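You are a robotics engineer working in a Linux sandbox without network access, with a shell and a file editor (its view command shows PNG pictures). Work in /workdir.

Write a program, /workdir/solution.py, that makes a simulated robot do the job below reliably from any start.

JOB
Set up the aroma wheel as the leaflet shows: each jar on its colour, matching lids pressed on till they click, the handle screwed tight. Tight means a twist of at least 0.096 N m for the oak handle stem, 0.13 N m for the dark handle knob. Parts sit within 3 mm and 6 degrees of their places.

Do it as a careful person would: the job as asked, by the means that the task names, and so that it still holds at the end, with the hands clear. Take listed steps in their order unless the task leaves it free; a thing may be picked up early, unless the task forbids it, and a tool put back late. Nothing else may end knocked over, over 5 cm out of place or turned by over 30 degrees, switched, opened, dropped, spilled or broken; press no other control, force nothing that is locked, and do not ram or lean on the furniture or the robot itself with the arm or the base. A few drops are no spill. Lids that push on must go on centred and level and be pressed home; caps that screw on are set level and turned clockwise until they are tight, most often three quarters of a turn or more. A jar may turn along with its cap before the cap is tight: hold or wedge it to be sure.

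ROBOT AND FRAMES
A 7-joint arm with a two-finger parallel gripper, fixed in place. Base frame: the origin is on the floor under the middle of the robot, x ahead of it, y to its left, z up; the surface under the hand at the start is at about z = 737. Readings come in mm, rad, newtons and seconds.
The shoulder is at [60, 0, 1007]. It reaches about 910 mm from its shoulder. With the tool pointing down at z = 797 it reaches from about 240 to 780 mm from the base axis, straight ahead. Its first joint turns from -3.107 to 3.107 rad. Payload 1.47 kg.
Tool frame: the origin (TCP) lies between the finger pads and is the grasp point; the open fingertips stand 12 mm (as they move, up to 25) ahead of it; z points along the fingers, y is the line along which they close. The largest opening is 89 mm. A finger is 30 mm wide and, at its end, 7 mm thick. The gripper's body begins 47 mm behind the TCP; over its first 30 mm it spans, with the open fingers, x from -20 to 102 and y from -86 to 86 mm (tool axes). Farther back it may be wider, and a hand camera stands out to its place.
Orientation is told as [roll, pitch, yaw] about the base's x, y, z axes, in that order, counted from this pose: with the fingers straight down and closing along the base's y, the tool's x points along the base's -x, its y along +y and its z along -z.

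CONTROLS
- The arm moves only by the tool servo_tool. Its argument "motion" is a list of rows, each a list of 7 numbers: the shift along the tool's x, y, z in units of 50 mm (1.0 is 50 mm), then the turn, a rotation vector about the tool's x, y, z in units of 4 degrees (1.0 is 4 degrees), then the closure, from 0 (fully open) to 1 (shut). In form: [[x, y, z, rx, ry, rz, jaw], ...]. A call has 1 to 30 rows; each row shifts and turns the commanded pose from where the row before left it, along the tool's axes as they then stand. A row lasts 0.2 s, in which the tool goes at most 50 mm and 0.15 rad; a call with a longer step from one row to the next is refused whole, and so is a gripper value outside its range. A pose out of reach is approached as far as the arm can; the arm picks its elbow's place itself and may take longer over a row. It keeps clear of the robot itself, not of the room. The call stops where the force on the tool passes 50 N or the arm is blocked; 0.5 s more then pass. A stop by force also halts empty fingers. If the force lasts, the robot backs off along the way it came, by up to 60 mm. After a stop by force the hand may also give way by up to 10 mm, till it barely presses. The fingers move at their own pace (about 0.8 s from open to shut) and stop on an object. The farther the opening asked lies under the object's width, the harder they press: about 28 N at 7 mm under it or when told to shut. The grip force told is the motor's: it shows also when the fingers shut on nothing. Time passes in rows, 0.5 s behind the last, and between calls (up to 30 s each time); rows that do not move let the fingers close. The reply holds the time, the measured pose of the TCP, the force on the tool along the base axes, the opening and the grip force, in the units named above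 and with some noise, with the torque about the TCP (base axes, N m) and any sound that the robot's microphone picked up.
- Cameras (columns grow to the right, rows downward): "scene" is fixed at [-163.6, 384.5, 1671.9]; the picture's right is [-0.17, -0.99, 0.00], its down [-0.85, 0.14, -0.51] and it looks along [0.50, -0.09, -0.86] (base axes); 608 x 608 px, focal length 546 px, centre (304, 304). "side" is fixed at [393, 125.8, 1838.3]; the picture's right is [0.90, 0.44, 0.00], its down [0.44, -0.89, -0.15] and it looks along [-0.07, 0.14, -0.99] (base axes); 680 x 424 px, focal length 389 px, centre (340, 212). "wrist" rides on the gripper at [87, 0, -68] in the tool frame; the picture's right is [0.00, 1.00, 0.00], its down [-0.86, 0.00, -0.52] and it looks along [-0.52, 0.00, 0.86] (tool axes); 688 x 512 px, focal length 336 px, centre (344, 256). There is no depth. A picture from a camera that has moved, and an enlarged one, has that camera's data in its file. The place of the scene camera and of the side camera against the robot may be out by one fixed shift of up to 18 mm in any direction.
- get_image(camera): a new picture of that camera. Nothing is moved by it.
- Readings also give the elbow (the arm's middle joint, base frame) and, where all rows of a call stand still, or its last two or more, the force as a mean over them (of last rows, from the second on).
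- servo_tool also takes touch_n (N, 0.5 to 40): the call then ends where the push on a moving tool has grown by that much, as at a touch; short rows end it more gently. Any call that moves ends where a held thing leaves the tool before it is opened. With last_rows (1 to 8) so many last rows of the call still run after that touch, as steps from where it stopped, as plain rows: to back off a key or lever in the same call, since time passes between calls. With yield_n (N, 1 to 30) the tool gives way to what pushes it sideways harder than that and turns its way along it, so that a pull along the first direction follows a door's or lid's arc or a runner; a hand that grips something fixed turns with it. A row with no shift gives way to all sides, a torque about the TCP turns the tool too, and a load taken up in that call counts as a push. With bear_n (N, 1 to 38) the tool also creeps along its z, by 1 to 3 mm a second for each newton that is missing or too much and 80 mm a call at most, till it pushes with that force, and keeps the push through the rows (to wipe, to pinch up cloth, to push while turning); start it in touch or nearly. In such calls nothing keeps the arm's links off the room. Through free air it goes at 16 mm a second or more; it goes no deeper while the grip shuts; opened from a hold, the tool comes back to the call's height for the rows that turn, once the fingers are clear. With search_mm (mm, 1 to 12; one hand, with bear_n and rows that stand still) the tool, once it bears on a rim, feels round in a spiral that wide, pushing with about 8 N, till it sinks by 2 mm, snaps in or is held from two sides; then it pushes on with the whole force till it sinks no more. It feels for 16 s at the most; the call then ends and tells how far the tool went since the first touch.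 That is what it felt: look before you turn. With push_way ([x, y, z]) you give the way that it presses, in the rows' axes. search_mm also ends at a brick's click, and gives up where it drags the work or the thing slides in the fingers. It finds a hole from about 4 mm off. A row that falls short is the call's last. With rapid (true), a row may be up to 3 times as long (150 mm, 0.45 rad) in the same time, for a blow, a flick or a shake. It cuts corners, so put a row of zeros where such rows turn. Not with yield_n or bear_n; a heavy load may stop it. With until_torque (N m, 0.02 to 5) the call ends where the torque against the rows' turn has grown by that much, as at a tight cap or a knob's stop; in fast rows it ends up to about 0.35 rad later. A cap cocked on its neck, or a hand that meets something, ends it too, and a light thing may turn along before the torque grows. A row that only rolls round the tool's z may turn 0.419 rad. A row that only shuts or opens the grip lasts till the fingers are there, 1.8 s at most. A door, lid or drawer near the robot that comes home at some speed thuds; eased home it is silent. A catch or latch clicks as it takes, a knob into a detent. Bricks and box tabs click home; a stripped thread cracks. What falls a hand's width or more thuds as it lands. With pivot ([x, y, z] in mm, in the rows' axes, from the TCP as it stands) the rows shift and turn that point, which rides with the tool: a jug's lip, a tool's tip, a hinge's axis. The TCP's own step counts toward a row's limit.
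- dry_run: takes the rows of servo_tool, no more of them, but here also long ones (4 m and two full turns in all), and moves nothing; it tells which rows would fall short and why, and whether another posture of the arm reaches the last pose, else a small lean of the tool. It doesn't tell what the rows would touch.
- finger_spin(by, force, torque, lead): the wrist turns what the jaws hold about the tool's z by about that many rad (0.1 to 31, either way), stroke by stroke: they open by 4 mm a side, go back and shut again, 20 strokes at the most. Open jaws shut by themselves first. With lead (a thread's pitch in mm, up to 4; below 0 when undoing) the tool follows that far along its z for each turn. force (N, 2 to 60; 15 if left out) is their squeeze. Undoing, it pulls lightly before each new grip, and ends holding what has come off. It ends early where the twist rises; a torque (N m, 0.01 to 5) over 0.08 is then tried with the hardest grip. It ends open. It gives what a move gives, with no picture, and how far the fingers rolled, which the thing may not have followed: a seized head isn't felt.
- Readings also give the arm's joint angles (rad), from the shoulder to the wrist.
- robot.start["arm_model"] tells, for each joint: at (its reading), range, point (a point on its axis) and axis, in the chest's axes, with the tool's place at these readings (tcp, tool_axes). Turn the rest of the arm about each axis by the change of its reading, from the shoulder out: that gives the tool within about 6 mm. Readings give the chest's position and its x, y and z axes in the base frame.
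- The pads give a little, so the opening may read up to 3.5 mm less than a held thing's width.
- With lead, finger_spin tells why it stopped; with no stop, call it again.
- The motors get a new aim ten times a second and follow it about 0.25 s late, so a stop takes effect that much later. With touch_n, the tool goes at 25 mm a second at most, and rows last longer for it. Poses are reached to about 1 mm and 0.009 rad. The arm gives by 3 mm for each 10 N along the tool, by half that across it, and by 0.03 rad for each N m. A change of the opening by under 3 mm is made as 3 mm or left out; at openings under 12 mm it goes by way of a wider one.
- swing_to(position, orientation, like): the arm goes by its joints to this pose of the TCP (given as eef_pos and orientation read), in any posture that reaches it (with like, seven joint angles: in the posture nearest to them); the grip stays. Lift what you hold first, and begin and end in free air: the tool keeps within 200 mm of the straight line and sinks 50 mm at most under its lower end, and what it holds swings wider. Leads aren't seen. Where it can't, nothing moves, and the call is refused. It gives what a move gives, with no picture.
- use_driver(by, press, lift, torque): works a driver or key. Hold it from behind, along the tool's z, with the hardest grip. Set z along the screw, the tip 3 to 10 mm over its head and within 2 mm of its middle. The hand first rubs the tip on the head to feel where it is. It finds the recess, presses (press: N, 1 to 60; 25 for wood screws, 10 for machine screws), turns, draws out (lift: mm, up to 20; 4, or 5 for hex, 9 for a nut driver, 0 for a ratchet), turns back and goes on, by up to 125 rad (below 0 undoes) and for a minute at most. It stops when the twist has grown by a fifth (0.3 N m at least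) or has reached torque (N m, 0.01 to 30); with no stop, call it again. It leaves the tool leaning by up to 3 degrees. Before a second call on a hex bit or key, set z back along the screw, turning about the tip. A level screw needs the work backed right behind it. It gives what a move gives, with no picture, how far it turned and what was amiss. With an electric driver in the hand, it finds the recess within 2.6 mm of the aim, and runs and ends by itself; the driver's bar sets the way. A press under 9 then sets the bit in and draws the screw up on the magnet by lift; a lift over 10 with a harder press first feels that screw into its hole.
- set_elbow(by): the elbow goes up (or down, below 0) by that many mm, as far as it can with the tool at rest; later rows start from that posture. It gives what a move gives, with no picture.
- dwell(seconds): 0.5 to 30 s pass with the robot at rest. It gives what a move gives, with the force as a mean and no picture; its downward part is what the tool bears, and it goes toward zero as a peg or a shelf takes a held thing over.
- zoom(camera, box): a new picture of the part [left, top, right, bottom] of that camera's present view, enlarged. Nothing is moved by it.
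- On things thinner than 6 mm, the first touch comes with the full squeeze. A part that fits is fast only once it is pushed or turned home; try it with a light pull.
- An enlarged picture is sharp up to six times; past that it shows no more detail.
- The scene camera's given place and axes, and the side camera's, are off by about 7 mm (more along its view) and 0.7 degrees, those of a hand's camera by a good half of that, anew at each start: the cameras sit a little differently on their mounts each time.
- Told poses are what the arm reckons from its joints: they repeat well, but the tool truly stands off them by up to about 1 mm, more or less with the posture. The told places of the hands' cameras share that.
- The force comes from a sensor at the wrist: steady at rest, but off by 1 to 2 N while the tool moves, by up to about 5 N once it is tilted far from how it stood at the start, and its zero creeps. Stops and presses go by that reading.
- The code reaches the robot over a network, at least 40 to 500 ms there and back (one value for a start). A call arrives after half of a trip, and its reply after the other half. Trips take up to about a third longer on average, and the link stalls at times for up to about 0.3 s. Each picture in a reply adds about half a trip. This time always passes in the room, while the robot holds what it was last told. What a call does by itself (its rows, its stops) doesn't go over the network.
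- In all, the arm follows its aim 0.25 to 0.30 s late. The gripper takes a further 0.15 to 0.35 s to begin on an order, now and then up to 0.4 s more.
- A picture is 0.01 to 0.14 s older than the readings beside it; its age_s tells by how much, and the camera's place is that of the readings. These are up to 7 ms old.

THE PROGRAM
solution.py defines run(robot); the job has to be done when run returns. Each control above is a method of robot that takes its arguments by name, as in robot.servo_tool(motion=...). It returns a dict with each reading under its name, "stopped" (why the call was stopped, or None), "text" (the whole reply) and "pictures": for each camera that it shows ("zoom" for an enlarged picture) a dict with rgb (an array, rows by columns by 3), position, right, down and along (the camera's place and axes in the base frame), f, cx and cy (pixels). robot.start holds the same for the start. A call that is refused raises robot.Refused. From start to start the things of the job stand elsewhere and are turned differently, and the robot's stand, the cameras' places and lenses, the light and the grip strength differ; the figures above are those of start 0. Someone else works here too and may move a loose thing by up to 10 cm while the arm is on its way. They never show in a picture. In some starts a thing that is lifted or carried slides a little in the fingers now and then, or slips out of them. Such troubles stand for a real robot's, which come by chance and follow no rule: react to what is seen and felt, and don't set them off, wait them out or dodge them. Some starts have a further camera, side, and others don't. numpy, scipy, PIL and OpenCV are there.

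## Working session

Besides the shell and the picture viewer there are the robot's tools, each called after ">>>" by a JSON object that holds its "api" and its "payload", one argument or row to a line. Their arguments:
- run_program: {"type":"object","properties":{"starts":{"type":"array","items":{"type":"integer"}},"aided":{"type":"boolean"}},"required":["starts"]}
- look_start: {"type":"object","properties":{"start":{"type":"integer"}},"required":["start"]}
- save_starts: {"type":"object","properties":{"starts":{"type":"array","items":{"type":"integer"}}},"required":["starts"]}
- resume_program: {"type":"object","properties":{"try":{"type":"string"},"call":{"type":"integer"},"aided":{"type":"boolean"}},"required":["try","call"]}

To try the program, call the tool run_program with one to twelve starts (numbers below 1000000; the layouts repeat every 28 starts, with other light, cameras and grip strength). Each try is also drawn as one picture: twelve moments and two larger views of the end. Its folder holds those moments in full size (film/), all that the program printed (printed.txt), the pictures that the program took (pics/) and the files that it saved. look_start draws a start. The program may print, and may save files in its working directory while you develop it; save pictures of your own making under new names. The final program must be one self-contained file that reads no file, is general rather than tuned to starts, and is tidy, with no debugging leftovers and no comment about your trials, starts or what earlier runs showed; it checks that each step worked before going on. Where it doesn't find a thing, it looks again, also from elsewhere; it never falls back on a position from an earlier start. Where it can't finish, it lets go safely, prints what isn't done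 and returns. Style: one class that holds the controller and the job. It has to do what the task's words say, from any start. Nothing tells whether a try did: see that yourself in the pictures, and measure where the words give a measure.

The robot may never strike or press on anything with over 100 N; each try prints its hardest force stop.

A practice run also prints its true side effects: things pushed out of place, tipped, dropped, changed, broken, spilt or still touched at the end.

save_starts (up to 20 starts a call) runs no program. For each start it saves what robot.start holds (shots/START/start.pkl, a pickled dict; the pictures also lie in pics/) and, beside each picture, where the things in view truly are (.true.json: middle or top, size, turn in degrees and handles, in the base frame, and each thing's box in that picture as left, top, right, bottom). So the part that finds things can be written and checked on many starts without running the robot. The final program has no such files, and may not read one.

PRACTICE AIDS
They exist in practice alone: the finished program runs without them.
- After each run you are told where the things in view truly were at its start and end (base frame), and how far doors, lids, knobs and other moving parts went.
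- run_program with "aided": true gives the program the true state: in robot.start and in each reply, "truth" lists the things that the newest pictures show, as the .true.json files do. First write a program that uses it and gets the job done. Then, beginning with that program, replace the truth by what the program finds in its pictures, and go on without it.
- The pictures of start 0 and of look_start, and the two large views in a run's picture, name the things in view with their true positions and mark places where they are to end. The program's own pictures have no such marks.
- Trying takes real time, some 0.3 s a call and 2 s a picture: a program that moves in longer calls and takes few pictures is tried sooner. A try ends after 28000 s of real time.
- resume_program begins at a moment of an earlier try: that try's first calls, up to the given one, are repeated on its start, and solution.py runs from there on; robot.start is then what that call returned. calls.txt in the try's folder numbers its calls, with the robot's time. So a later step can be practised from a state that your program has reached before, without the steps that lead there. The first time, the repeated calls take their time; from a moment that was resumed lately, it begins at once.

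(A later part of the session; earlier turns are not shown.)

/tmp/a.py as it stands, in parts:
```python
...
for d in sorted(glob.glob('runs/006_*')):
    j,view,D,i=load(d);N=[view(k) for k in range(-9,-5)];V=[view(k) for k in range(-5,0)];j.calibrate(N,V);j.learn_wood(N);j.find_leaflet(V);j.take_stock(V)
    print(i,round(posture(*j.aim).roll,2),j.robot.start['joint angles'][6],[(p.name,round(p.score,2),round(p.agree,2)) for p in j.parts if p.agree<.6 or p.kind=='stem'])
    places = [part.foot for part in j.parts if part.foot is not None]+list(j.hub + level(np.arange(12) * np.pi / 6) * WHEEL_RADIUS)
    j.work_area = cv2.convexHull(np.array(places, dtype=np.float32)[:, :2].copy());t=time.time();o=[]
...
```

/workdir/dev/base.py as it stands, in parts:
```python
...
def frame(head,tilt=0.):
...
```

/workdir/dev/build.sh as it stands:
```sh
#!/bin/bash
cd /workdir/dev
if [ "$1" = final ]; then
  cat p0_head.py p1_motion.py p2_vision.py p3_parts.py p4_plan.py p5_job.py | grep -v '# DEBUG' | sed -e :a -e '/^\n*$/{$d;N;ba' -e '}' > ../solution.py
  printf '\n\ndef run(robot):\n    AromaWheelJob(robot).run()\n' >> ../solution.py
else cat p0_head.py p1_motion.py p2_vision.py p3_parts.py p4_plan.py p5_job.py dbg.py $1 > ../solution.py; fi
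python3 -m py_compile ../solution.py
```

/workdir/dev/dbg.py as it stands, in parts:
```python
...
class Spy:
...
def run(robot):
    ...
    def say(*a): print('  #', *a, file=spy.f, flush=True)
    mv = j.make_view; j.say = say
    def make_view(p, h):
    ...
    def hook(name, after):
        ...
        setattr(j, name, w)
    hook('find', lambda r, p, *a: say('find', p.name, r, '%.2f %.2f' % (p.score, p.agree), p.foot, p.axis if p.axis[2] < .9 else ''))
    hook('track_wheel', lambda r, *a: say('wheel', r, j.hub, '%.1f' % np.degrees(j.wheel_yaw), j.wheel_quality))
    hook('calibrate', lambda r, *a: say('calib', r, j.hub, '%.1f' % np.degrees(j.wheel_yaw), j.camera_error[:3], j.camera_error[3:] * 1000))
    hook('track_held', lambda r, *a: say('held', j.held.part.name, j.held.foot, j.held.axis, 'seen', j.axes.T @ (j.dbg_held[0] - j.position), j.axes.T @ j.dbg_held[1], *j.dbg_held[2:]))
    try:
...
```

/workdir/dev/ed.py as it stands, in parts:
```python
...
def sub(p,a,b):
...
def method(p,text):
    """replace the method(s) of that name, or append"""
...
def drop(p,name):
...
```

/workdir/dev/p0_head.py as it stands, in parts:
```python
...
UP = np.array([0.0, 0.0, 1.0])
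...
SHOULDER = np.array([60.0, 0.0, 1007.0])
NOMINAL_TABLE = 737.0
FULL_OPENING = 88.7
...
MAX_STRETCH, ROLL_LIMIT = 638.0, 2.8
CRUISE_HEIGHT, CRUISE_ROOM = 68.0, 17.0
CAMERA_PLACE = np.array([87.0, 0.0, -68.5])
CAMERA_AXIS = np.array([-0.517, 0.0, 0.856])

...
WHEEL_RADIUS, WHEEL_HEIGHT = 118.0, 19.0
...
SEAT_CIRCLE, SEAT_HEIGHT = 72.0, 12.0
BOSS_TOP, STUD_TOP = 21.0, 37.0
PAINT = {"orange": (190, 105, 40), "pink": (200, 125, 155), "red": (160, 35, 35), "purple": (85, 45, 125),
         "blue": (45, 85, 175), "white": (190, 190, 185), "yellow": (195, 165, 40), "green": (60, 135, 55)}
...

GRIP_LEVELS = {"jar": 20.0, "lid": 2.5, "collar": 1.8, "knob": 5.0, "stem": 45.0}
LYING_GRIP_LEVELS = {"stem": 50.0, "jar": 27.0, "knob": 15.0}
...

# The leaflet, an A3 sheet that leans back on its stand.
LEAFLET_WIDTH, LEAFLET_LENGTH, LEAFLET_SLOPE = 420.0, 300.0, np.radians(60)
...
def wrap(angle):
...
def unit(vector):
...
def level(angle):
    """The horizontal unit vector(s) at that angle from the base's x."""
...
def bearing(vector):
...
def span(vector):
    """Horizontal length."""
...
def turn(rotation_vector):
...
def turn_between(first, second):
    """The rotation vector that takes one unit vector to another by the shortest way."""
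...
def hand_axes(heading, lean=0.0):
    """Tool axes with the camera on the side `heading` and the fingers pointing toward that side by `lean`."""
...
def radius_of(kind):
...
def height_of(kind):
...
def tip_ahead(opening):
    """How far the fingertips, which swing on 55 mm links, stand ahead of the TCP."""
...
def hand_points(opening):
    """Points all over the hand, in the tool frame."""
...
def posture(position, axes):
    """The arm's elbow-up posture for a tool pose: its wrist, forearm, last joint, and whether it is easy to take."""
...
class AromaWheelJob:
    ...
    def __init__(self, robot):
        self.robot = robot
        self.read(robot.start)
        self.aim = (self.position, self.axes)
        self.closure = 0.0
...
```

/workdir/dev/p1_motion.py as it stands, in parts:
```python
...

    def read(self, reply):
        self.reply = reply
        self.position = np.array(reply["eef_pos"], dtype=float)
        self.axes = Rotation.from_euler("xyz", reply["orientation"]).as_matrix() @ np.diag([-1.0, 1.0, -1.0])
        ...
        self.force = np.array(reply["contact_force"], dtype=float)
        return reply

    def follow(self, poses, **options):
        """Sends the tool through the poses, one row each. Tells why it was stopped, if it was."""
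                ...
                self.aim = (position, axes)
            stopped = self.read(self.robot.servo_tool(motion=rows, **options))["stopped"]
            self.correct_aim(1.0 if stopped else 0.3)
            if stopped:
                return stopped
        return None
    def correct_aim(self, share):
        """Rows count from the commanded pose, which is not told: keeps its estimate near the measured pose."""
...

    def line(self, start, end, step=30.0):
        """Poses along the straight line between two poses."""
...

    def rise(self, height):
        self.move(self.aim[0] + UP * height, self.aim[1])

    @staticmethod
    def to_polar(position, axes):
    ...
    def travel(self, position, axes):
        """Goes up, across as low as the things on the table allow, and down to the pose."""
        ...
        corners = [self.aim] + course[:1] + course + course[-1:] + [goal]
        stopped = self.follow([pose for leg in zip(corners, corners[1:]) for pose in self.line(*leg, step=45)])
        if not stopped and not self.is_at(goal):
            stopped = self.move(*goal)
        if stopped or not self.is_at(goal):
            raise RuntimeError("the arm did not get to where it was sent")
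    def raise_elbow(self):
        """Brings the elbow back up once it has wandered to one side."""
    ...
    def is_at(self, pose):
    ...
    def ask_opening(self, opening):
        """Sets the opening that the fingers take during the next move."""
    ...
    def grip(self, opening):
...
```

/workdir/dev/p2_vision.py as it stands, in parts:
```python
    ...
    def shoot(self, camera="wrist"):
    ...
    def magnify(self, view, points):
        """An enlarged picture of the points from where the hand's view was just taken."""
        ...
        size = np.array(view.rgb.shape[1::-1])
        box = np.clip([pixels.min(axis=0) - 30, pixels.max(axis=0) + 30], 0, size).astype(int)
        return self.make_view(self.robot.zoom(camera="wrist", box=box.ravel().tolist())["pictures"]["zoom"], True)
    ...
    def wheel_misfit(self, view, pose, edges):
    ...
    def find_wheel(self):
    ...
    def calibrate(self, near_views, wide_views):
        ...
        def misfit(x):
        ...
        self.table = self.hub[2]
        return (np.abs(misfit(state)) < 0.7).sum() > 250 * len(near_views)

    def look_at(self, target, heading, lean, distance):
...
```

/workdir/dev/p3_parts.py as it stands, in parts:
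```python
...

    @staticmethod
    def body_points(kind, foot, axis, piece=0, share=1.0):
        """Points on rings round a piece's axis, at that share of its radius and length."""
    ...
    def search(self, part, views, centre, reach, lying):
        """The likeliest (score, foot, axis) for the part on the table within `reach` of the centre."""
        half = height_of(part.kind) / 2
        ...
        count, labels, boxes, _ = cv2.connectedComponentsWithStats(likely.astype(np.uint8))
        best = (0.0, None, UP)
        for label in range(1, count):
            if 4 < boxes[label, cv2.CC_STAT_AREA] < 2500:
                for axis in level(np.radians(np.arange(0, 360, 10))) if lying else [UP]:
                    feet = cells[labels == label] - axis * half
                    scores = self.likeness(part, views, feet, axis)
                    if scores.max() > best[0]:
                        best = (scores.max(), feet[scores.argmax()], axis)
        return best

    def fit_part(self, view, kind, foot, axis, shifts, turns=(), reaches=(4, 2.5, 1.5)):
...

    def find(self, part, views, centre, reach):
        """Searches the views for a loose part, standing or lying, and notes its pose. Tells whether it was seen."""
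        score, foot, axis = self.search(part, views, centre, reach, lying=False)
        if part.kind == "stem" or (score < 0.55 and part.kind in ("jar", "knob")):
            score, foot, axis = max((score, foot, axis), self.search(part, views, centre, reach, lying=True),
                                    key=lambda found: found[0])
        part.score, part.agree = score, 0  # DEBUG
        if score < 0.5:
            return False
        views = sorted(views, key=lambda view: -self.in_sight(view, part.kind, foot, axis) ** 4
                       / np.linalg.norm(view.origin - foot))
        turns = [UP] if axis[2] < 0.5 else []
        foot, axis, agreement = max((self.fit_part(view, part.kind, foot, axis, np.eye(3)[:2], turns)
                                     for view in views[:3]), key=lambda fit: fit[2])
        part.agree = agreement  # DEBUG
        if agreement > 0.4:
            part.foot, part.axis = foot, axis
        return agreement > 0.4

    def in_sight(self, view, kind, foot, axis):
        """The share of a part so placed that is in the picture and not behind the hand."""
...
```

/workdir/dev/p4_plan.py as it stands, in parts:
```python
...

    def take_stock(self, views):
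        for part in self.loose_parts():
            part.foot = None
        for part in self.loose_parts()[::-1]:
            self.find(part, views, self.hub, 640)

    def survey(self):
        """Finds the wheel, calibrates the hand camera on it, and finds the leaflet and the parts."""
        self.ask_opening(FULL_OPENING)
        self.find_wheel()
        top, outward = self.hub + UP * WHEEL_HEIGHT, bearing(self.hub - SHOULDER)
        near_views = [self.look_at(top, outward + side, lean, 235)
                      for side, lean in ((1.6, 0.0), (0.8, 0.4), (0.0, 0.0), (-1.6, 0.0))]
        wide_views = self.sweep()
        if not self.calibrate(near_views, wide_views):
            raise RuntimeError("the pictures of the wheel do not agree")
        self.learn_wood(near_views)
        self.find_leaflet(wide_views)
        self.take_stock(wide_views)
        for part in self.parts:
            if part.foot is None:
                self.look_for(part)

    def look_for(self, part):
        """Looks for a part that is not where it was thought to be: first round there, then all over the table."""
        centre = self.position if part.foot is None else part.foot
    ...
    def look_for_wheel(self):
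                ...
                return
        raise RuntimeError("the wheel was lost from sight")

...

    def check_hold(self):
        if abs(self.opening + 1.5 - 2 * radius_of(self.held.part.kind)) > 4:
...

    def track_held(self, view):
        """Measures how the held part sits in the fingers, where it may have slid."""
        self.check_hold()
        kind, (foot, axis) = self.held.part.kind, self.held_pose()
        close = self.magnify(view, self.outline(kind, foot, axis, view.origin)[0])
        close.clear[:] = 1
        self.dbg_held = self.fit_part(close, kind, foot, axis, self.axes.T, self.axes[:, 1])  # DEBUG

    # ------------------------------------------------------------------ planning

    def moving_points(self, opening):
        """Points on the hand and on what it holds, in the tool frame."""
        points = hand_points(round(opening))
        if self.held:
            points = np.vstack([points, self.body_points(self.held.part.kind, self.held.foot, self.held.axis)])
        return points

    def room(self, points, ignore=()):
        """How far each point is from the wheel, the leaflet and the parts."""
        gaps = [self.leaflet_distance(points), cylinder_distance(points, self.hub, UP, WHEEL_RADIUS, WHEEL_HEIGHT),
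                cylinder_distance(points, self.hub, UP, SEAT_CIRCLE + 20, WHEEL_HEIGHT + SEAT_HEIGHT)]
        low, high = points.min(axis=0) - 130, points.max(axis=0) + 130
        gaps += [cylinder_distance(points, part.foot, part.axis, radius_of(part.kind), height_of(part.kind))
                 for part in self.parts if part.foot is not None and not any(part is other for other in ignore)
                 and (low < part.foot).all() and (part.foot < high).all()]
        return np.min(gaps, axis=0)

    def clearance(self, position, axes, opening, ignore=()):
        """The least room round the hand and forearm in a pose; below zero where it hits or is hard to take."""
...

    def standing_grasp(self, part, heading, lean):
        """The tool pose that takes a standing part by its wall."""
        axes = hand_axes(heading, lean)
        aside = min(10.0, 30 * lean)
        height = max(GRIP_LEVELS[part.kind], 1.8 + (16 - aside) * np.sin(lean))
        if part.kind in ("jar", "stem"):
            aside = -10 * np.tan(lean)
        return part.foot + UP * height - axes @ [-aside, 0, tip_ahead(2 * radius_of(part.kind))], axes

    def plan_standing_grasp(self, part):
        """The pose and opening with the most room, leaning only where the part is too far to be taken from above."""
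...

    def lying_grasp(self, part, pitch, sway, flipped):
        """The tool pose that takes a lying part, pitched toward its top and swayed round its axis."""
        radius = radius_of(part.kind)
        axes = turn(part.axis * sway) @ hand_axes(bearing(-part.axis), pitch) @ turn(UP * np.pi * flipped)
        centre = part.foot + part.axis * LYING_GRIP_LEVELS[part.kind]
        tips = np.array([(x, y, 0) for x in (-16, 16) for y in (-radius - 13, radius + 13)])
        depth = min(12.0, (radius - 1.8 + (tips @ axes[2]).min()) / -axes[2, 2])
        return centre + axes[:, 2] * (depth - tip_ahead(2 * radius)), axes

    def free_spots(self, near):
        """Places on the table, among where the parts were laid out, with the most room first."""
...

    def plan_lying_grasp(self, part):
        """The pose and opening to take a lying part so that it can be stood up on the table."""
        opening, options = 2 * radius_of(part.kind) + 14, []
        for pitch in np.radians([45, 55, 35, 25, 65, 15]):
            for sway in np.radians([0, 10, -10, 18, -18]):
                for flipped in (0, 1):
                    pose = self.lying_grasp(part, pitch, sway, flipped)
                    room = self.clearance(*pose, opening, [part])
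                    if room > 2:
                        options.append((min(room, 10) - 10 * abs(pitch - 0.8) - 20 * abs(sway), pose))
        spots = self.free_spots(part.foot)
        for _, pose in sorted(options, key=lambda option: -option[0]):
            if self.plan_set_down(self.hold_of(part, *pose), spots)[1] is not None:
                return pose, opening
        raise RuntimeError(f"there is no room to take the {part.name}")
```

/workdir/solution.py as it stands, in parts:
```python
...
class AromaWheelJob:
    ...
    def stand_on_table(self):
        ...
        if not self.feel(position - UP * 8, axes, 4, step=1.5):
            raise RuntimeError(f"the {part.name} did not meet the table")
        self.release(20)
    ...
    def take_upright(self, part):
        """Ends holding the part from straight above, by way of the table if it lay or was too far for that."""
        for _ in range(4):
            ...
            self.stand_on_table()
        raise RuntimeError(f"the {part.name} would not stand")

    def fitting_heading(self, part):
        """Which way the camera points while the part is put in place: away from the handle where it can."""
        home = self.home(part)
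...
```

```bash
cd /workdir/dev && python3 - <<'E'
from ed import *
import re
s=open('p0_head.py').read()
s=re.sub(r'    "knob": \(\(\(15.5.*\n','    "knob": (((14, 0), (16, 2), (16, 21), (14.5, 26), (11.7, 29), (6, 31.5)),),\n',s)
s=re.sub(r'    "stem": \(\(\(11.7.*\n','    "stem": (((10.8, 0), (12.3, 1.5), (12.3, 74.5), (10.8, 76)), ((3.8, 76), (3.8, 95.5), (2.8, 97))),\n',s)
a=s.index('GRIP_LEVELS = ');b=s.index('# The leaflet, an A3')
s=s[:a]+'''# Heights over a part's foot: of the fingertips when it stands, and of the grip when it lies.
GRIP_LEVELS = {"stem": 42.0, "collar": 1.0, "knob": 4.0, "jar": 20.0, "lid": 2.5}
LYING_GRIP_LEVELS = {"stem": 47.0, "knob": 15.0, "jar": 27.0}

# Where a part's foot ends (over the table; a lid's over its jar's foot), and from how far above that
# it starts to enter its place and has to be screwed or pressed.
HANDLE_LEVELS = {"stem": 22.3, "collar": 98.4, "knob": 107.4}
LID_LEVEL = 42.0
ENTRY_DEPTHS = {"stem": 15.0, "collar": 21.0, "knob": 12.0, "jar": 12.0, "lid": 8.0}
FASTENING_DEPTHS = {"stem": 6.2, "collar": 0.0, "knob": 7.5, "jar": 0.0, "lid": 1.5}
TIGHT = {"stem": 0.096, "knob": 0.13}
TIGHT_MARGIN, THREAD_PITCH, HARDEST_PRESS = 1.5, 1.25, 40.0

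'''+s[b:]
s=s.replace('BOSS_TOP, STUD_TOP = 21.0, 37.0\n','')
s=s.replace('''        self.robot = robot
''','''        self.robot = robot
        self.clicked = False
''')
open('p0_head.py','w').write(s)

sub('p1_motion.py','''        return reply

    def follow''','''        self.clicked |= any(sound in str(reply.get("heard")) for sound in ("snap", "click"))
        return reply["stopped"] if "stopped" in reply else None

    def follow''')
sub('p1_motion.py','reply["stopped"] if "stopped" in reply else None','reply.get("stopped")')
sub('p1_motion.py','''    def read(self, reply):
''','''    def read(self, reply):
        """Takes in a reply's readings. Tells why the call was stopped, if it was."""
''')
sub('p1_motion.py','''            stopped = self.read(self.robot.servo_tool(motion=rows, **options))["stopped"]
            self.correct_aim(1.0 if stopped else 0.3)
            if stopped:
''','''            stopped = self.read(self.robot.servo_tool(motion=rows, **options))
            if stopped:
                self.correct_aim(1.0)
''')
method('p1_motion.py','''
    def go_through(self, poses, share=0.3):
        """Follows the poses through free air."""
        stopped = self.follow(poses)
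        if stopped:
            raise RuntimeError(stopped)
        self.correct_aim(share)

    def move(self, position, axes, share=0.3):
        self.go_through(self.line(self.aim, (position, axes), 20) + [(position, axes)], share)
'''.replace('go_through(self, poses','move(self, poses',1))
sub('p1_motion.py','def move(self, poses','def go_through(self, poses')
method('p1_motion.py','''
    def feel(self, position, axes, force, step=2.0):
        """Goes toward the pose till it gets there or meets that force. Tells whether it met it."""
        start = self.aim[0]
        stopped = self.follow(self.line(self.aim, (position, axes), step), touch_n=force)
        if stopped and "as was asked" not in stopped:
            raise RuntimeError(stopped)
        if stopped:
            way = unit(position - start)
            self.aim = (start + way * (way @ (self.position - start)), axes)
        return bool(stopped)
''')
drop('p1_motion.py','settle')
method('p1_motion.py','''
    def rise(self, height):
        self.move(np.r_[self.aim[0][:2], self.position[2] + height], self.aim[1])
''')
sub('p1_motion.py','''        stopped = self.follow([pose for leg in zip(corners, corners[1:]) for pose in self.line(*leg, step=45)])
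        if not stopped and not self.is_at(goal):
            stopped = self.move(*goal)
        if stopped or not self.is_at(goal):''','''        self.go_through([pose for leg in zip(corners, corners[1:]) for pose in self.line(*leg, 45)])
        if not self.is_at(goal):
            self.move(*goal)
        if not self.is_at(goal):''')
sub('p1_motion.py','''    def line(self, start, end, step=30.0):''','''    @staticmethod
    def line(start, end, step):''')
sub('p2_vision.py','''        return (np.abs(misfit(state)) < 0.7).sum() > 250 * len(near_views)''','''        shares = [(np.abs(self.wheel_misfit(view, state[:4], seen)) < 0.7).mean()
                  for view, seen in zip(views, edges) if seen[2].sum() > 100]
        self.say("shares", np.array(shares))  # DEBUG
        return len(shares) > len(near_views) and min(shares) > 0.55''')
sub('p2_vision.py','pixels.min(axis=0) - 30, pixels.max(axis=0) + 30','pixels.min(axis=0) - 45, pixels.max(axis=0) + 25')
sub('p3_parts.py','''        if agreement > 0.4:
            part.foot, part.axis = foot, axis
        return agreement > 0.4''','''        if agreement > 0.45:
            part.foot, part.axis = foot, axis
        return agreement > 0.45''')
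method('p4_plan.py','''
    def survey(self):
        """Finds the wheel, calibrates the hand camera on it, and finds the leaflet and the parts."""
        self.ask_opening(FULL_OPENING)
        self.find_wheel()
        top, outward = self.hub + UP * WHEEL_HEIGHT, bearing(self.hub - SHOULDER)
        near_views = [self.look_at(top, outward + side, lean, 235)
                      for side, lean in ((1.6, 0.0), (0.8, 0.4), (0.0, 0.0), (-1.6, 0.0))]
        wide_views = self.sweep()
        if not self.calibrate(near_views, wide_views):
            self.camera_error, self.table = np.zeros(6), NOMINAL_TABLE
            raise RuntimeError("the pictures of the wheel do not agree")
        self.learn_wood(near_views)
        self.find_leaflet(wide_views)
        self.take_stock(wide_views)
        places = [part.foot for part in self.parts if part.foot is not None]
        places += list(self.hub + level(np.arange(12) * np.pi / 6) * WHEEL_RADIUS)
        self.work_area = cv2.convexHull(np.array([place[:2] for place in places], dtype=np.float32))
''')
method('p4_plan.py','''
    def is_holding(self):
        return self.held is not None and self.reply["finger_force"] > 5
''')
drop('p4_plan.py','check_hold')
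method('p4_plan.py','''
    def track_held(self, view):
        """Measures how the held part has slid and swung in the fingers. Tells whether it was made out."""
        if not self.is_holding():
            raise RuntimeError(f"the {self.held.part.name} is not in the fingers")
        kind, (foot, axis) = self.held.part.kind, self.held_pose()
        close, hinge = self.view_of_held(view), self.axes[:, 1]
        pads = foot + axis * (axis @ (self.position + self.axes[:, 2] * 15 - foot))
        best = (-np.inf,)
        for swings in ((0.0,), (-0.4, -0.2, 0.2, 0.4)):
            for swing in swings:
                for slide in np.arange(0, min(31, height_of(kind)), 6):
                    spin = turn(hinge * swing)
                    seen = self.fit_part(close, kind, pads + spin @ (foot - pads) - UP * slide, spin @ axis, UP, hinge, pads)
                    merit = seen[2] - abs(seen[0][2] - foot[2]) / 300 - np.linalg.norm(seen[1] - axis) / 2
                    best = max(best, (merit, *seen), key=lambda option: option[0])
            if best[3] > 0.5:
                break
        self.say("held", kind, self.axes.T @ (best[1] - foot), "%.1f %.2f" % (np.degrees(turn_between(axis, best[2]) @ hinge), best[3]))  # DEBUG
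        if best[3] > 0.4:
            self.held.foot, self.held.axis = self.axes.T @ (best[1] - self.position), self.axes.T @ best[2]
        return best[3] > 0.4

    def view_of_held(self, view):
        close = self.magnify(view, self.outline(self.held.part.kind, *self.held_pose(), view.origin)[0])
        close.clear[:] = 1
        return close
''')
method('p4_plan.py','''
    def moving_points(self, opening):
        """Points on the hand and on what it holds, also once that has slid, in the tool frame."""
        points = [hand_points(round(opening))]
        if self.held:
            kind, foot, axis = self.held.part.kind, self.held.foot, self.held.axis
            points += [self.body_points(kind, foot - axis * slide, axis) for slide in (0, min(12, height_of(kind) / 4))]
        return np.vstack(points)
''')
method('p4_plan.py','''
    def standing_grasp(self, part, heading, lean):
        """The tool pose that takes a standing part by its wall; leaning fingers take a low one at their corners."""
        axes = hand_axes(heading, lean)
        aside = min(11.0, 35 * lean)
        height = max(GRIP_LEVELS[part.kind], min(2.0, GRIP_LEVELS[part.kind]) + (15 - aside) * np.sin(lean))
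        if part.kind in ("jar", "stem"):
            aside = -10 * np.tan(lean)
        return part.foot + UP * height - axes @ [-aside, 0, tip_ahead(2 * radius_of(part.kind))], axes
''')
method('p4_plan.py','''
    def plan_set_down(self, hold, spots, standing=True):
        """The tool pose that stands or lays a part, so held, on one of the spots; None where there is none."""
        kind, best = hold.part.kind, (-np.inf, None)
        for rank, spot in enumerate(spots):
            for roll in np.arange(-3.0, 3.1, 0.3) if standing else (-1.9, -1.55, -1.2, 1.2, 1.55, 1.9):
                heading, foot, axis = bearing(spot - SHOULDER) + roll, spot, UP
                if not standing:
                    axis = level(bearing(hand_axes(heading) @ hold.axis))
                    foot = spot + UP * radius_of(kind) - axis * height_of(kind) / 2
                pose = self.pose_for(hold, foot, axis, heading)
                room = min(self.clearance(*pose, 2 * radius_of(kind) + 20, [hold.part]),
                           self.room(foot + axis * height_of(kind) * [[0], [1]], [hold.part]).min() - radius_of(kind))
                merit = min(room, 20) - rank - abs(posture(*pose).roll)
                if room > 4 and merit > best[0]:
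                    best = (merit, pose)
            if best[0] > 16 - rank:
                break
        return best[1]
''')
method('p4_plan.py','''
    def plan_lying_grasp(self, part):
        """The pose and opening to take a lying part: so that it can be stood up or, failing that, at all."""
        opening, options = 2 * radius_of(part.kind) + 14, []
        for pitch in np.radians(np.arange(-55, 66, 10)):
            for sway in np.radians([0, 10, -10, 18, -18, 24, -24]):
                for flipped in (0, 1):
                    pose = self.lying_grasp(part, pitch, sway, flipped)
                    room = -np.inf if pose is None else self.clearance(*pose, opening, [part])
                    if room > 1:
                        options.append((min(room, 10) - 10 * abs(pitch - 0.8) - 20 * abs(sway), pitch, pose))
        if not options:
            raise RuntimeError(f"there is no room to take the {part.name}")
        options.sort(key=lambda option: -option[0])
        spots = self.free_spots(part.foot)
        for _, pitch, pose in options:
            if pitch > 0 and self.plan_set_down(self.hold_of(part, *pose), spots):
                return pose, opening
        return options[0][2], opening
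''')
sub('p4_plan.py','''        return centre + axes[:, 2] * (depth - tip_ahead(2 * radius)), axes''','''        return (centre + axes[:, 2] * (depth - tip_ahead(2 * radius)), axes) if depth > 2.5 else None''')
E
cat > p5_job.py <<'E'
    # ------------------------------------------------------------------ taking and putting

    def reach_for(self, part):
        """Puts the open fingers round a loose part after a fresh look at it. Tells whether that worked."""
        (position, axes), opening = (self.plan_standing_grasp if part.axis[2] > 0.5 else self.plan_lying_grasp)(part)
        hold, foot, axis = self.hold_of(part, position, axes), part.foot, part.axis
        tips = position[2] + (hand_points(round(opening)) @ axes[2]).min() - self.table
        above = max(CRUISE_HEIGHT, height_of(part.kind) * axis[2] + CRUISE_ROOM) - tips
        self.ask_opening(opening)
        self.travel(position + UP * above, axes)
        self.raise_elbow()
        view = self.shoot()
        if not self.find(part, [view], foot, 130):
            part.foot = None
            return False
        self.update_parts([view])
        axes = turn(turn_between(axis, part.axis)) @ axes
        position = part.foot - axes @ hold.foot
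        moved = span(part.foot - foot) > 10 or part.axis @ axis < 0.98
        if moved or self.clearance(position, axes, opening, [part]) < -1:
            return False
        self.move(position + UP * (above - 8), axes)
        if part.kind == "collar" and self.feel(position - UP * 10, axes, 4, step=3):
            if self.position[2] < position[2] + 2.5:
                self.rise(tips)
                return True
        elif not self.feel(position, axes, 6, step=5) or self.position[2] < position[2] + 2.5:
            return True
        part.foot = None
        self.move(position + UP * above, axes)
        return False

    def pick(self, part):
        """Takes a loose part and measures how it sits in the fingers."""
        for _ in range(6):
            if part.foot is None and not self.look_for(part):
                raise LookupError(f"the {part.name} is nowhere to be seen")
            if self.reach_for(part):
                break
        else:
            raise RuntimeError(f"the fingers did not get round the {part.name}")
        width = 2 * radius_of(part.kind)
        self.grip(width - 10)
        if abs(self.opening + 1 - width) > 3.5:
            self.grip(width + 14)
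            part.foot = None
            raise RuntimeError(f"the fingers missed the {part.name}")
        part.foot = part.foot - self.axes[:, 1] * (self.axes[:, 1] @ (part.foot - self.position))
        self.held = self.hold_of(part, self.position, self.axes)
        foot, axis, agreement = self.fit_part(self.view_of_held(self.shoot()), part.kind, part.foot, part.axis,
                                              np.eye(3)[:2], [UP] if part.axis[2] < 0.5 else [], reach=3)
        self.say("gripped", part.name, self.axes.T @ (foot - part.foot), "%.2f" % agreement)  # DEBUG
        if agreement > 0.5:
            part.foot, part.axis = foot, axis
        self.held, part.foot = self.hold_of(part, self.position, self.axes), None

    def release(self, gap):
        """Opens by that much and notes where the part is left."""
        part = self.held.part
        part.foot, part.axis = self.held_pose()
        self.held = None
        self.grip(2 * radius_of(part.kind) + gap)

    def set_down(self):
        """Stands the held part on a free spot within easy reach or, where the hold rules that out, lays it there."""
        part, spots = self.held.part, self.free_spots(self.position)
        pose = self.plan_set_down(self.held, spots) or self.plan_set_down(self.held, spots, standing=False)
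        if pose is None:
            raise RuntimeError(f"there is no room to set the {part.name} down")
        position, axes = pose
        foot, axis = position + axes @ self.held.foot, axes @ self.held.axis
        self.travel(position + UP * 50, axes)
        view = self.shoot()
        self.update_parts([view])
        if self.room(self.body_points(part.kind, foot, axis)).min() < 5:
            raise RuntimeError("the spot is no longer free")
        if self.track_held(view):
            axes = turn(turn_between(axes @ self.held.axis, axis)) @ axes
            position = foot - axes @ self.held.foot
        self.move(position + UP * 20, axes)
        if not self.feel(position - UP * 20, axes, 4):
            raise RuntimeError(f"the {part.name} did not meet the table")
        self.say("set down", round(self.position[2] - position[2], 1))  # DEBUG
        self.release(20)
        part.foot, part.axis = foot, axis

    def hangs_true(self):
        """Whether the held part hangs straight enough under the hand to be fitted."""
        tilt, offset = (0.07, 3.0) if self.held.part.kind in TIGHT else (0.14, 8.0)
        return self.held.axis[2] < -np.cos(tilt) and span(self.held.foot) < offset

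    def take_upright(self, part):
        """Ends holding the part from straight above, by way of the table if it lay or was too far for that."""
        for _ in range(5):
            self.pick(part)
            if self.hangs_true():
                return
            self.set_down()
        raise RuntimeError(f"the {part.name} would not stand")

    # ------------------------------------------------------------------ fitting

    def fitting_heading(self, part):
        """Which way the camera points while the part is put in place: away from the handle where it can."""
        home = self.home(part)
        outward = bearing(home - SHOULDER)
        if part.kind in HANDLE_LEVELS:
            return outward
        return outward + np.clip(wrap(bearing(home - self.hub) - outward), 0.1 - ROLL_LIMIT, ROLL_LIMIT - 0.1)

    def fitting_pose(self, part, height):
        """The tool pose that has the held part that high over its place."""
        return self.pose_for(self.held, self.home(part) + UP * height, UP, self.fitting_heading(part))

    def bring(self, part):
        """Brings the held part over its place, with both just measured."""
        for _ in range(3):
            self.travel(*self.fitting_pose(part, ENTRY_DEPTHS[part.kind] + min(35, height_of(part.kind) + 10)))
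            view = self.shoot()
            if not self.track_held(view) or not self.hangs_true():
                raise RuntimeError(f"the {part.name} has shifted in the fingers")
            if self.track_wheel(view):
                return
            self.look_for_wheel()
        raise RuntimeError("the wheel was lost from sight")

    def insert(self, part):
        """Lowers the held part into its place, feeling round for the way in where it lands on a rim."""
        entry, rest = ENTRY_DEPTHS[part.kind], FASTENING_DEPTHS[part.kind]
        for height in (11, 4):
            self.move(*self.fitting_pose(part, entry + height), share=0.7)
        unloaded = self.force[2]
        if not self.feel(*self.fitting_pose(part, rest - 16), 8):
            raise RuntimeError(f"the {part.name} met nothing at its place")
        short = self.held_pose()[0][2] - self.home(part)[2] - rest
        self.say("rest", part.name, self.held_pose()[0] - self.home(part) - UP * rest)  # DEBUG
        if short > 2.2:
            self.follow([self.aim] * 3, bear_n=10, search_mm=4)
            self.correct_aim(1.0)
            self.follow([(self.position + UP * max(0.0, self.force[2] - unloaded) / ARM_STIFFNESS, self.axes)])
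            self.correct_aim(1.0)
            short = self.held_pose()[0][2] - self.home(part)[2] - rest
            self.say("searched", self.held_pose()[0] - self.home(part) - UP * rest)  # DEBUG
        if short > 3:
            raise RuntimeError(f"the {part.name} did not go into its place")

    def screw(self, part):
        """Turns the held part clockwise till the twist is well over what counts as tight."""
        self.held = None
        for _ in range(6):
            stopped = self.read(self.robot.finger_spin(by=25, force=20, torque=TIGHT[part.kind] * TIGHT_MARGIN,
                                                       lead=THREAD_PITCH))
            self.correct_aim(1.0)
            self.ask_opening(self.opening)
            if stopped and "torque asked for" in stopped:
                return True
        return False

    def press(self, lid):
        """Presses on the lid's top with the fingertips, harder and harder, till it clicks."""
        axes = hand_axes(self.fitting_heading(lid))
        top = self.home(lid) + UP * (height_of("lid") + tip_ahead(14))
        self.move(top + UP * 12, axes)
        self.grip(14)
        unloaded = self.force
        self.feel(top - UP * 10, axes, 5)
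        touch = self.position
        self.say("touch", touch - top)  # DEBUG
        for _ in range(12):
            load = self.force - unloaded
            if self.clicked or load[2] > HARDEST_PRESS:
                break
            sideways = (load / 3 + touch - self.position)[:2]
            step = np.r_[sideways, -min(5.0, (HARDEST_PRESS + 5 - load[2]) / 3.3)]
            if self.follow(self.line(self.aim, (self.aim[0] + step, axes), 2.5)):
                break
        self.say("pressed", self.clicked, self.position - top, self.force - unloaded)  # DEBUG
        self.move(top + UP * 12, axes)
        return self.clicked

    def inspect(self, part):
        """Looks at the part's place from just above it. Tells how high the part stands over it, if it is there."""
        top = self.home(part) + UP * (height_of(part.kind) + 45)
        self.move(top, self.aim[1])
        self.ask_opening(70)
        self.travel(top, hand_axes(self.fitting_heading(part)))
        view = self.shoot()
        self.track_wheel(view)
        foot, _, agreement = max((self.fit_part(view, part.kind, self.home(part) + UP * height, UP, UP)
                                  for height in (0, 6, 12)), key=lambda fit: fit[2])
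        self.say("inspect", part.name, "%.1f %.2f" % (foot[2] - self.home(part)[2], agreement))  # DEBUG
        return foot[2] - self.home(part)[2] if agreement > 0.45 else None

    # ------------------------------------------------------------------ the job

    def fit(self, part):
        self.take_upright(part)
        self.bring(part)
        self.clicked = False
        self.insert(part)
        if part.kind in TIGHT:
            done = self.screw(part)
        else:
            self.release(9)
            done = part.kind != "lid" or self.press(part)
        part.fitted, part.foot, part.axis = True, self.home(part), UP
        height = self.inspect(part)
        if not done or height is None or abs(height) > 2.5:
            print("DOUBT", part.name, done, height)

    def recover(self):
        """Gets the hand empty and clear after a step went wrong."""
        if not self.is_holding():
            self.held = None
        self.rise(40)
        if self.held:
            self.set_down()

    def persist(self, step, *arguments):
        """Tries a step till it works, a few times at the most. Tells whether it did."""
        for attempt in range(6):
            try:
                if attempt:
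                    self.recover()
                step(*arguments)
                return True
            except LookupError as trouble:
                print(trouble)
                break
            except (RuntimeError, self.robot.Refused) as trouble:
                print(f"Trying again: {trouble}")
        return False

    def run(self):
        self.persist(self.survey)
        for part in self.parts:
            if not self.persist(self.fit, part) and part.kind in HANDLE_LEVELS:
                break
        self.look_for_wheel()
        print("Not done:", [part.name for part in self.parts if not part.fitted])

E
python3 - <<'E'
from ed import *
sub('p0_head.py','CRUISE_HEIGHT, CRUISE_ROOM = 68.0, 17.0\n','CRUISE_HEIGHT, CRUISE_ROOM = 68.0, 17.0\nARM_STIFFNESS = 1.7\n')
s=open('dbg.py').read()
s='\n'.join(l for l in s.split('\n') if "hook('track_held'" not in l)
s=s.replace("    mv = j.make_view;","    import builtins\n    def pr(*a, **k):\n        if not k: say('PRINT', *a); a = (spy.n, j.held.part.name if j.held else '') + tuple(str(x).replace('Trying again: ', '').replace('; the commanded pose is now the measured one', '')[:160] for x in a)\n        builtins.print(*a, **k)\n    globals()['print'] = pr\n    mv = j.make_view;")
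open('dbg.py','w').write(s)
E
./build.sh; cd ..; sed -i 's/j,view,D,i=load(d);/j,view,D,i=load(d);j.say=print;/' /tmp/a.py; sed -i "s/    places = \[part/    p=j.parts[0];print('stem r',span(p.foot+p.axis*47-SHOULDER),np.degrees(wrap(bearing(p.axis)-bearing(p.foot-SHOULDER))),j.leaflet_distance(p.foot+p.axis*47))\n&/" /tmp/a.py; python3 /tmp/a.py | cut -c1-220
```

```text
shares [0.85642317 0.97953964 0.93198992 0.95728643 0.78145695 0.85511364
 0.95431472 0.90340909 0.81468531]
12 2.44 -2.433 [('oak stem', np.float64(0.73), np.float32(0.84)), ('purple jar', np.float64(0.5), 0)]
stem r 707.547093985838 -38.56192509908407 76.22030182223523
    49/5 14/0 43/0 50/20 26/0 28/0 32/0 54/0 72/0 72/0 44/20 22/0 55/11 18/0 55/0 26/0 33/0 55/0 1.3
shares [0.92191436 0.95064935 0.97455471 0.96446701 0.86635945 0.88978495
 0.87305699 0.86015831 0.77835052]
17 2.16 -2.159 [('oak stem', np.float64(0.75), np.float32(0.8)), ('yellow jar', np.float64(0.76), np.float32(0.28)), ('white jar', np.float64(0.59), np.float32(0.18)), ('red jar', np.float64(0.75), np.float32(0.55)), ('w
stem r 768.2372118969477 -153.168561783284 68.18893516980064
    9/25 37/20 38/0 28/0 20/0 72/0 10/0 72/0 69/11 47/0 55/0 44/0 33/20 55/0 37/0 21/0 55/0 1.0
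shares [0.97201018 0.99737533 0.97709924 0.97208122 0.8705036  0.93859649
 0.9469697  0.91954023 0.8490566 ]
19 2.42 -2.417 [('oak stem', np.float64(0.68), np.float32(0.88)), ('orange jar', np.float64(1.0), np.float32(0.59))]
stem r 609.8344377089456 -169.97095427664595 173.14988584900954
    8/25 27/0 46/0 14/0 21/11 31/0 17/0 72/0 11/0 72/0 47/0 12/0 47/0 55/0 43/11 55/11 55/0 14/11 55/0 1.1
shares [0.96446701 1.         0.9395466  0.97468354 0.81818182 0.92173913
 0.92408377 0.91436464 0.844     ]
2 1.68 -1.682 [('oak stem', np.float64(0.83), np.float32(0.86)), ('red jar', np.float64(0.8), np.float32(0.54))]
stem r 689.9153724523308 -89.52615914053877 209.0106678608028
    22/25 54/0 40/0 24/0 41/0 72/0 22/0 27/0 69/0 67/0 51/0 38/0 15/0 22/0 50/0 20/0 35/0 55/0 55/0 1.3
shares [0.97468354 0.9974359  0.98236776 0.97222222 0.90169492 0.93947368
 0.94444444 0.91777188 0.84090909]
22 2.92 -2.377 [('oak stem', np.float64(0.65), np.float32(0.73)), ('red jar', np.float64(0.7), np.float32(0.3))]
stem r 629.2977801106574 167.95285833054658 205.73146216503534
    8/25 46/0 19/0 21/0 28/0 21/0 72/0 56/0 72/0 55/0 34/29 25/0 55/0 10/0 55/0 55/0 27/11 53/0 1.2
shares [0.96419437 0.9921466  0.97938144 0.94177215 0.88571429 0.90641711
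 0.92929293 0.92140921 0.86281588]
9 2.09 -2.089 [('oak stem', np.float64(0.7), np.float32(0.78)), ('dark knob', np.float64(0.66), np.float32(0.25)), ('green jar', np.float64(0.75), np.float32(0.59)), ('red jar', np.float64(0.83), np.float32(0.54))]
stem r 633.909762726829 -161.57962527843063 226.61268224070835
    11/15 54/0 14/0 25/0 16/0 72/0 15/11 40/0 72/0 30/0 55/0 23/0 48/0 30/0 13/0 20/0 55/0 48/37 1.4
```

```bash
cd /workdir/dev && python3 - <<'E'
from ed import *
sub('p0_head.py','{"stem": 47.0, "knob": 15.0, "jar": 27.0}','{"stem": 52.0, "knob": 13.0, "jar": 26.0}')
method('p4_plan.py','''
    def lying_grasp(self, part, pitch, sway, flipped):
        """The tool pose that takes a lying part, pitched toward its top and swayed round its axis, if the table allows."""
        radius = radius_of(part.kind)
        axes = turn(part.axis * sway) @ hand_axes(bearing(-part.axis), pitch) @ turn(UP * np.pi * flipped)
        centre, aside = part.foot + part.axis * LYING_GRIP_LEVELS[part.kind], -11 * axes[2, 0]
        tips = np.array([(x - aside, y, 0) for x in (-16, 16) for y in (-radius - 13, radius + 13)])
        depth = min(12.0, (radius - 1.8 + (tips @ axes[2]).min()) / -axes[2, 2])
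        return (centre + axes @ [-aside, 0, depth - tip_ahead(2 * radius)], axes) if depth > 2 else None
''')
sub('p4_plan.py','[0, 10, -10, 18, -18, 24, -24]','[0, 10, -10, 18, -18]')
sub('p3_parts.py','''        best = (0.0, None, UP)
        for label in range(1, count):
            if 4 < boxes[label, cv2.CC_STAT_AREA] < 2500:
                for axis in level(np.radians(np.arange(0, 360, 10))) if lying else [UP]:
                    feet = cells[labels == label] - axis * half
                    scores = self.likeness(part, views, feet, axis)
                    if scores.max() > best[0]:
                        best = (scores.max(), feet[scores.argmax()], axis)
        return best
''','''        candidates = []
        for label in range(1, count):
            if 4 < boxes[label, cv2.CC_STAT_AREA] < 2500:
                poses = []
                for axis in level(np.radians(np.arange(0, 360, 10))) if lying else [UP]:
                    feet = cells[labels == label] - axis * half
                    scores = self.likeness(part, views, feet, axis)
                    poses.append((scores.max(), feet[scores.argmax()], axis))
                poses.sort(key=lambda pose: -pose[0])
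                candidates += poses[:1] + [pose for pose in poses if pose[2] @ poses[0][2] < 0][:1]
        return [candidate for candidate in candidates if candidate[0] > 0.45]
''')
sub('p3_parts.py','"""The likeliest (score, foot, axis) for the part on the table within `reach` of the centre."""','"""Each likely (score, foot, axis) for the part on the table within `reach` of the centre."""')
method('p3_parts.py','''
    def find(self, part, views, centre, reach):
        """Searches the views for a loose part, standing or lying, and notes its pose. Tells whether it was seen."""
        best = (0.0, None, None)
        part.score, part.agree = 0, 0  # DEBUG
        for lying in (False, True) if part.kind in LYING_GRIP_LEVELS else (False,):
            for score, foot, axis in self.search(part, views, centre, reach, lying):
                nearest = sorted(views, key=lambda view: -self.in_sight(view, part.kind, foot, axis) ** 4
                                 / np.linalg.norm(view.origin - foot))
                fits = [self.fit_part(view, part.kind, foot, axis, np.eye(3)[:2], [UP] * lying) for view in nearest[:3]]
                foot, axis, agreement = max(fits, key=lambda fit: fit[2])
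                if score + agreement > part.score + part.agree: part.score, part.agree = score, agreement  # DEBUG
                if agreement > 0.45 and score + agreement > max(best[0], 1.05):
                    best = (score + agreement, foot, axis)
            if best[0] > 1.4:
                break
        if best[0]:
            _, part.foot, part.axis = best
        return bool(best[0])
''')
E
./build.sh; cd ..; sed -i 's/j.say=print/j.say=lambda *a:0/; s/round(p.score,2),round(p.agree,2)/"%.2f %.2f"%(p.score,p.agree)/' /tmp/a.py; python3 /tmp/a.py | grep -v 'stem r' | cut -c1-200
```

```text
12 2.44 -2.433 [('oak stem', '0.73 0.84'), ('purple jar', '0.50 0.25')]
    45/5 14/0 43/0 50/20 26/0 28/0 32/0 54/0 72/0 72/0 44/20 22/0 55/11 18/0 55/0 26/0 33/0 55/0 1.3
17 2.16 -2.159 [('oak stem', '0.75 0.80'), ('yellow jar', '0.73 0.48'), ('white jar', '0.49 0.50'), ('red jar', '0.75 0.55'), ('white lid', '0.78 0.59')]
    14/45 3/20 38/0 28/0 20/0 72/0 3/23 10/0 72/0 69/11 47/0 55/0 44/0 33/20 55/0 37/0 21/0 55/0 1.7
19 2.42 -2.417 [('oak stem', '0.68 0.88'), ('orange jar', '1.00 0.59')]
    9/25 27/0 46/0 14/0 21/11 31/0 17/0 72/0 11/0 72/0 47/0 12/0 47/0 55/0 43/11 55/11 55/0 14/11 55/0 1.4
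2 1.68 -1.682 [('oak stem', '0.83 0.86'), ('red jar', '0.80 0.54')]
    22/25 54/0 40/0 24/0 41/0 72/0 22/0 27/0 69/0 67/0 51/0 38/0 15/0 22/0 50/0 20/0 35/0 55/0 55/0 1.3
22 2.92 -2.377 [('oak stem', '0.65 0.73'), ('red jar', '0.70 0.30')]
    8/25 46/0 19/0 21/0 28/0 21/0 72/0 56/0 72/0 55/0 34/29 25/0 55/0 10/0 55/0 55/0 27/11 53/0 1.2
9 2.09 -2.089 [('oak stem', '0.70 0.78'), ('dark knob', '0.66 0.25'), ('green jar', '0.75 0.59'), ('red jar', '0.83 0.54')]
    11/15 54/0 14/0 25/0 16/0 72/0 15/11 40/0 72/0 30/0 55/0 23/0 48/0 30/0 13/0 20/0 55/0 48/37 1.5
```

```bash
cd /workdir/dev && python3 - <<'E'
from ed import *
sub('p3_parts.py','def find(self, part, views, centre, reach):','def find(self, part, views, centre, reach, least=1.05):')
sub('p3_parts.py','if agreement > 0.45 and score + agreement > max(best[0], 1.05):','if agreement > (0.53 if lying else 0.45) and score + agreement > max(best[0], least):')
method('p4_plan.py','''
    def take_stock(self, views):
        """Finds all loose parts afresh: first those that show plainly, so that they are not taken for others."""
        for part in self.loose_parts():
            part.foot = None
        for least in (1.4, 1.05):
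            for part in self.loose_parts()[::-1]:
                if part.foot is None:
                    self.find(part, views, self.hub, 640, least)
''')
sub('dbg.py',"hook('find', lambda r, p, *a: say(","hook('find', lambda r, p, *a: (len(a[0]) < 5 or p.score + p.agree < 1.4 or p.kind == 'stem') and say(")
E
./build.sh
```

```text
(no output)
```

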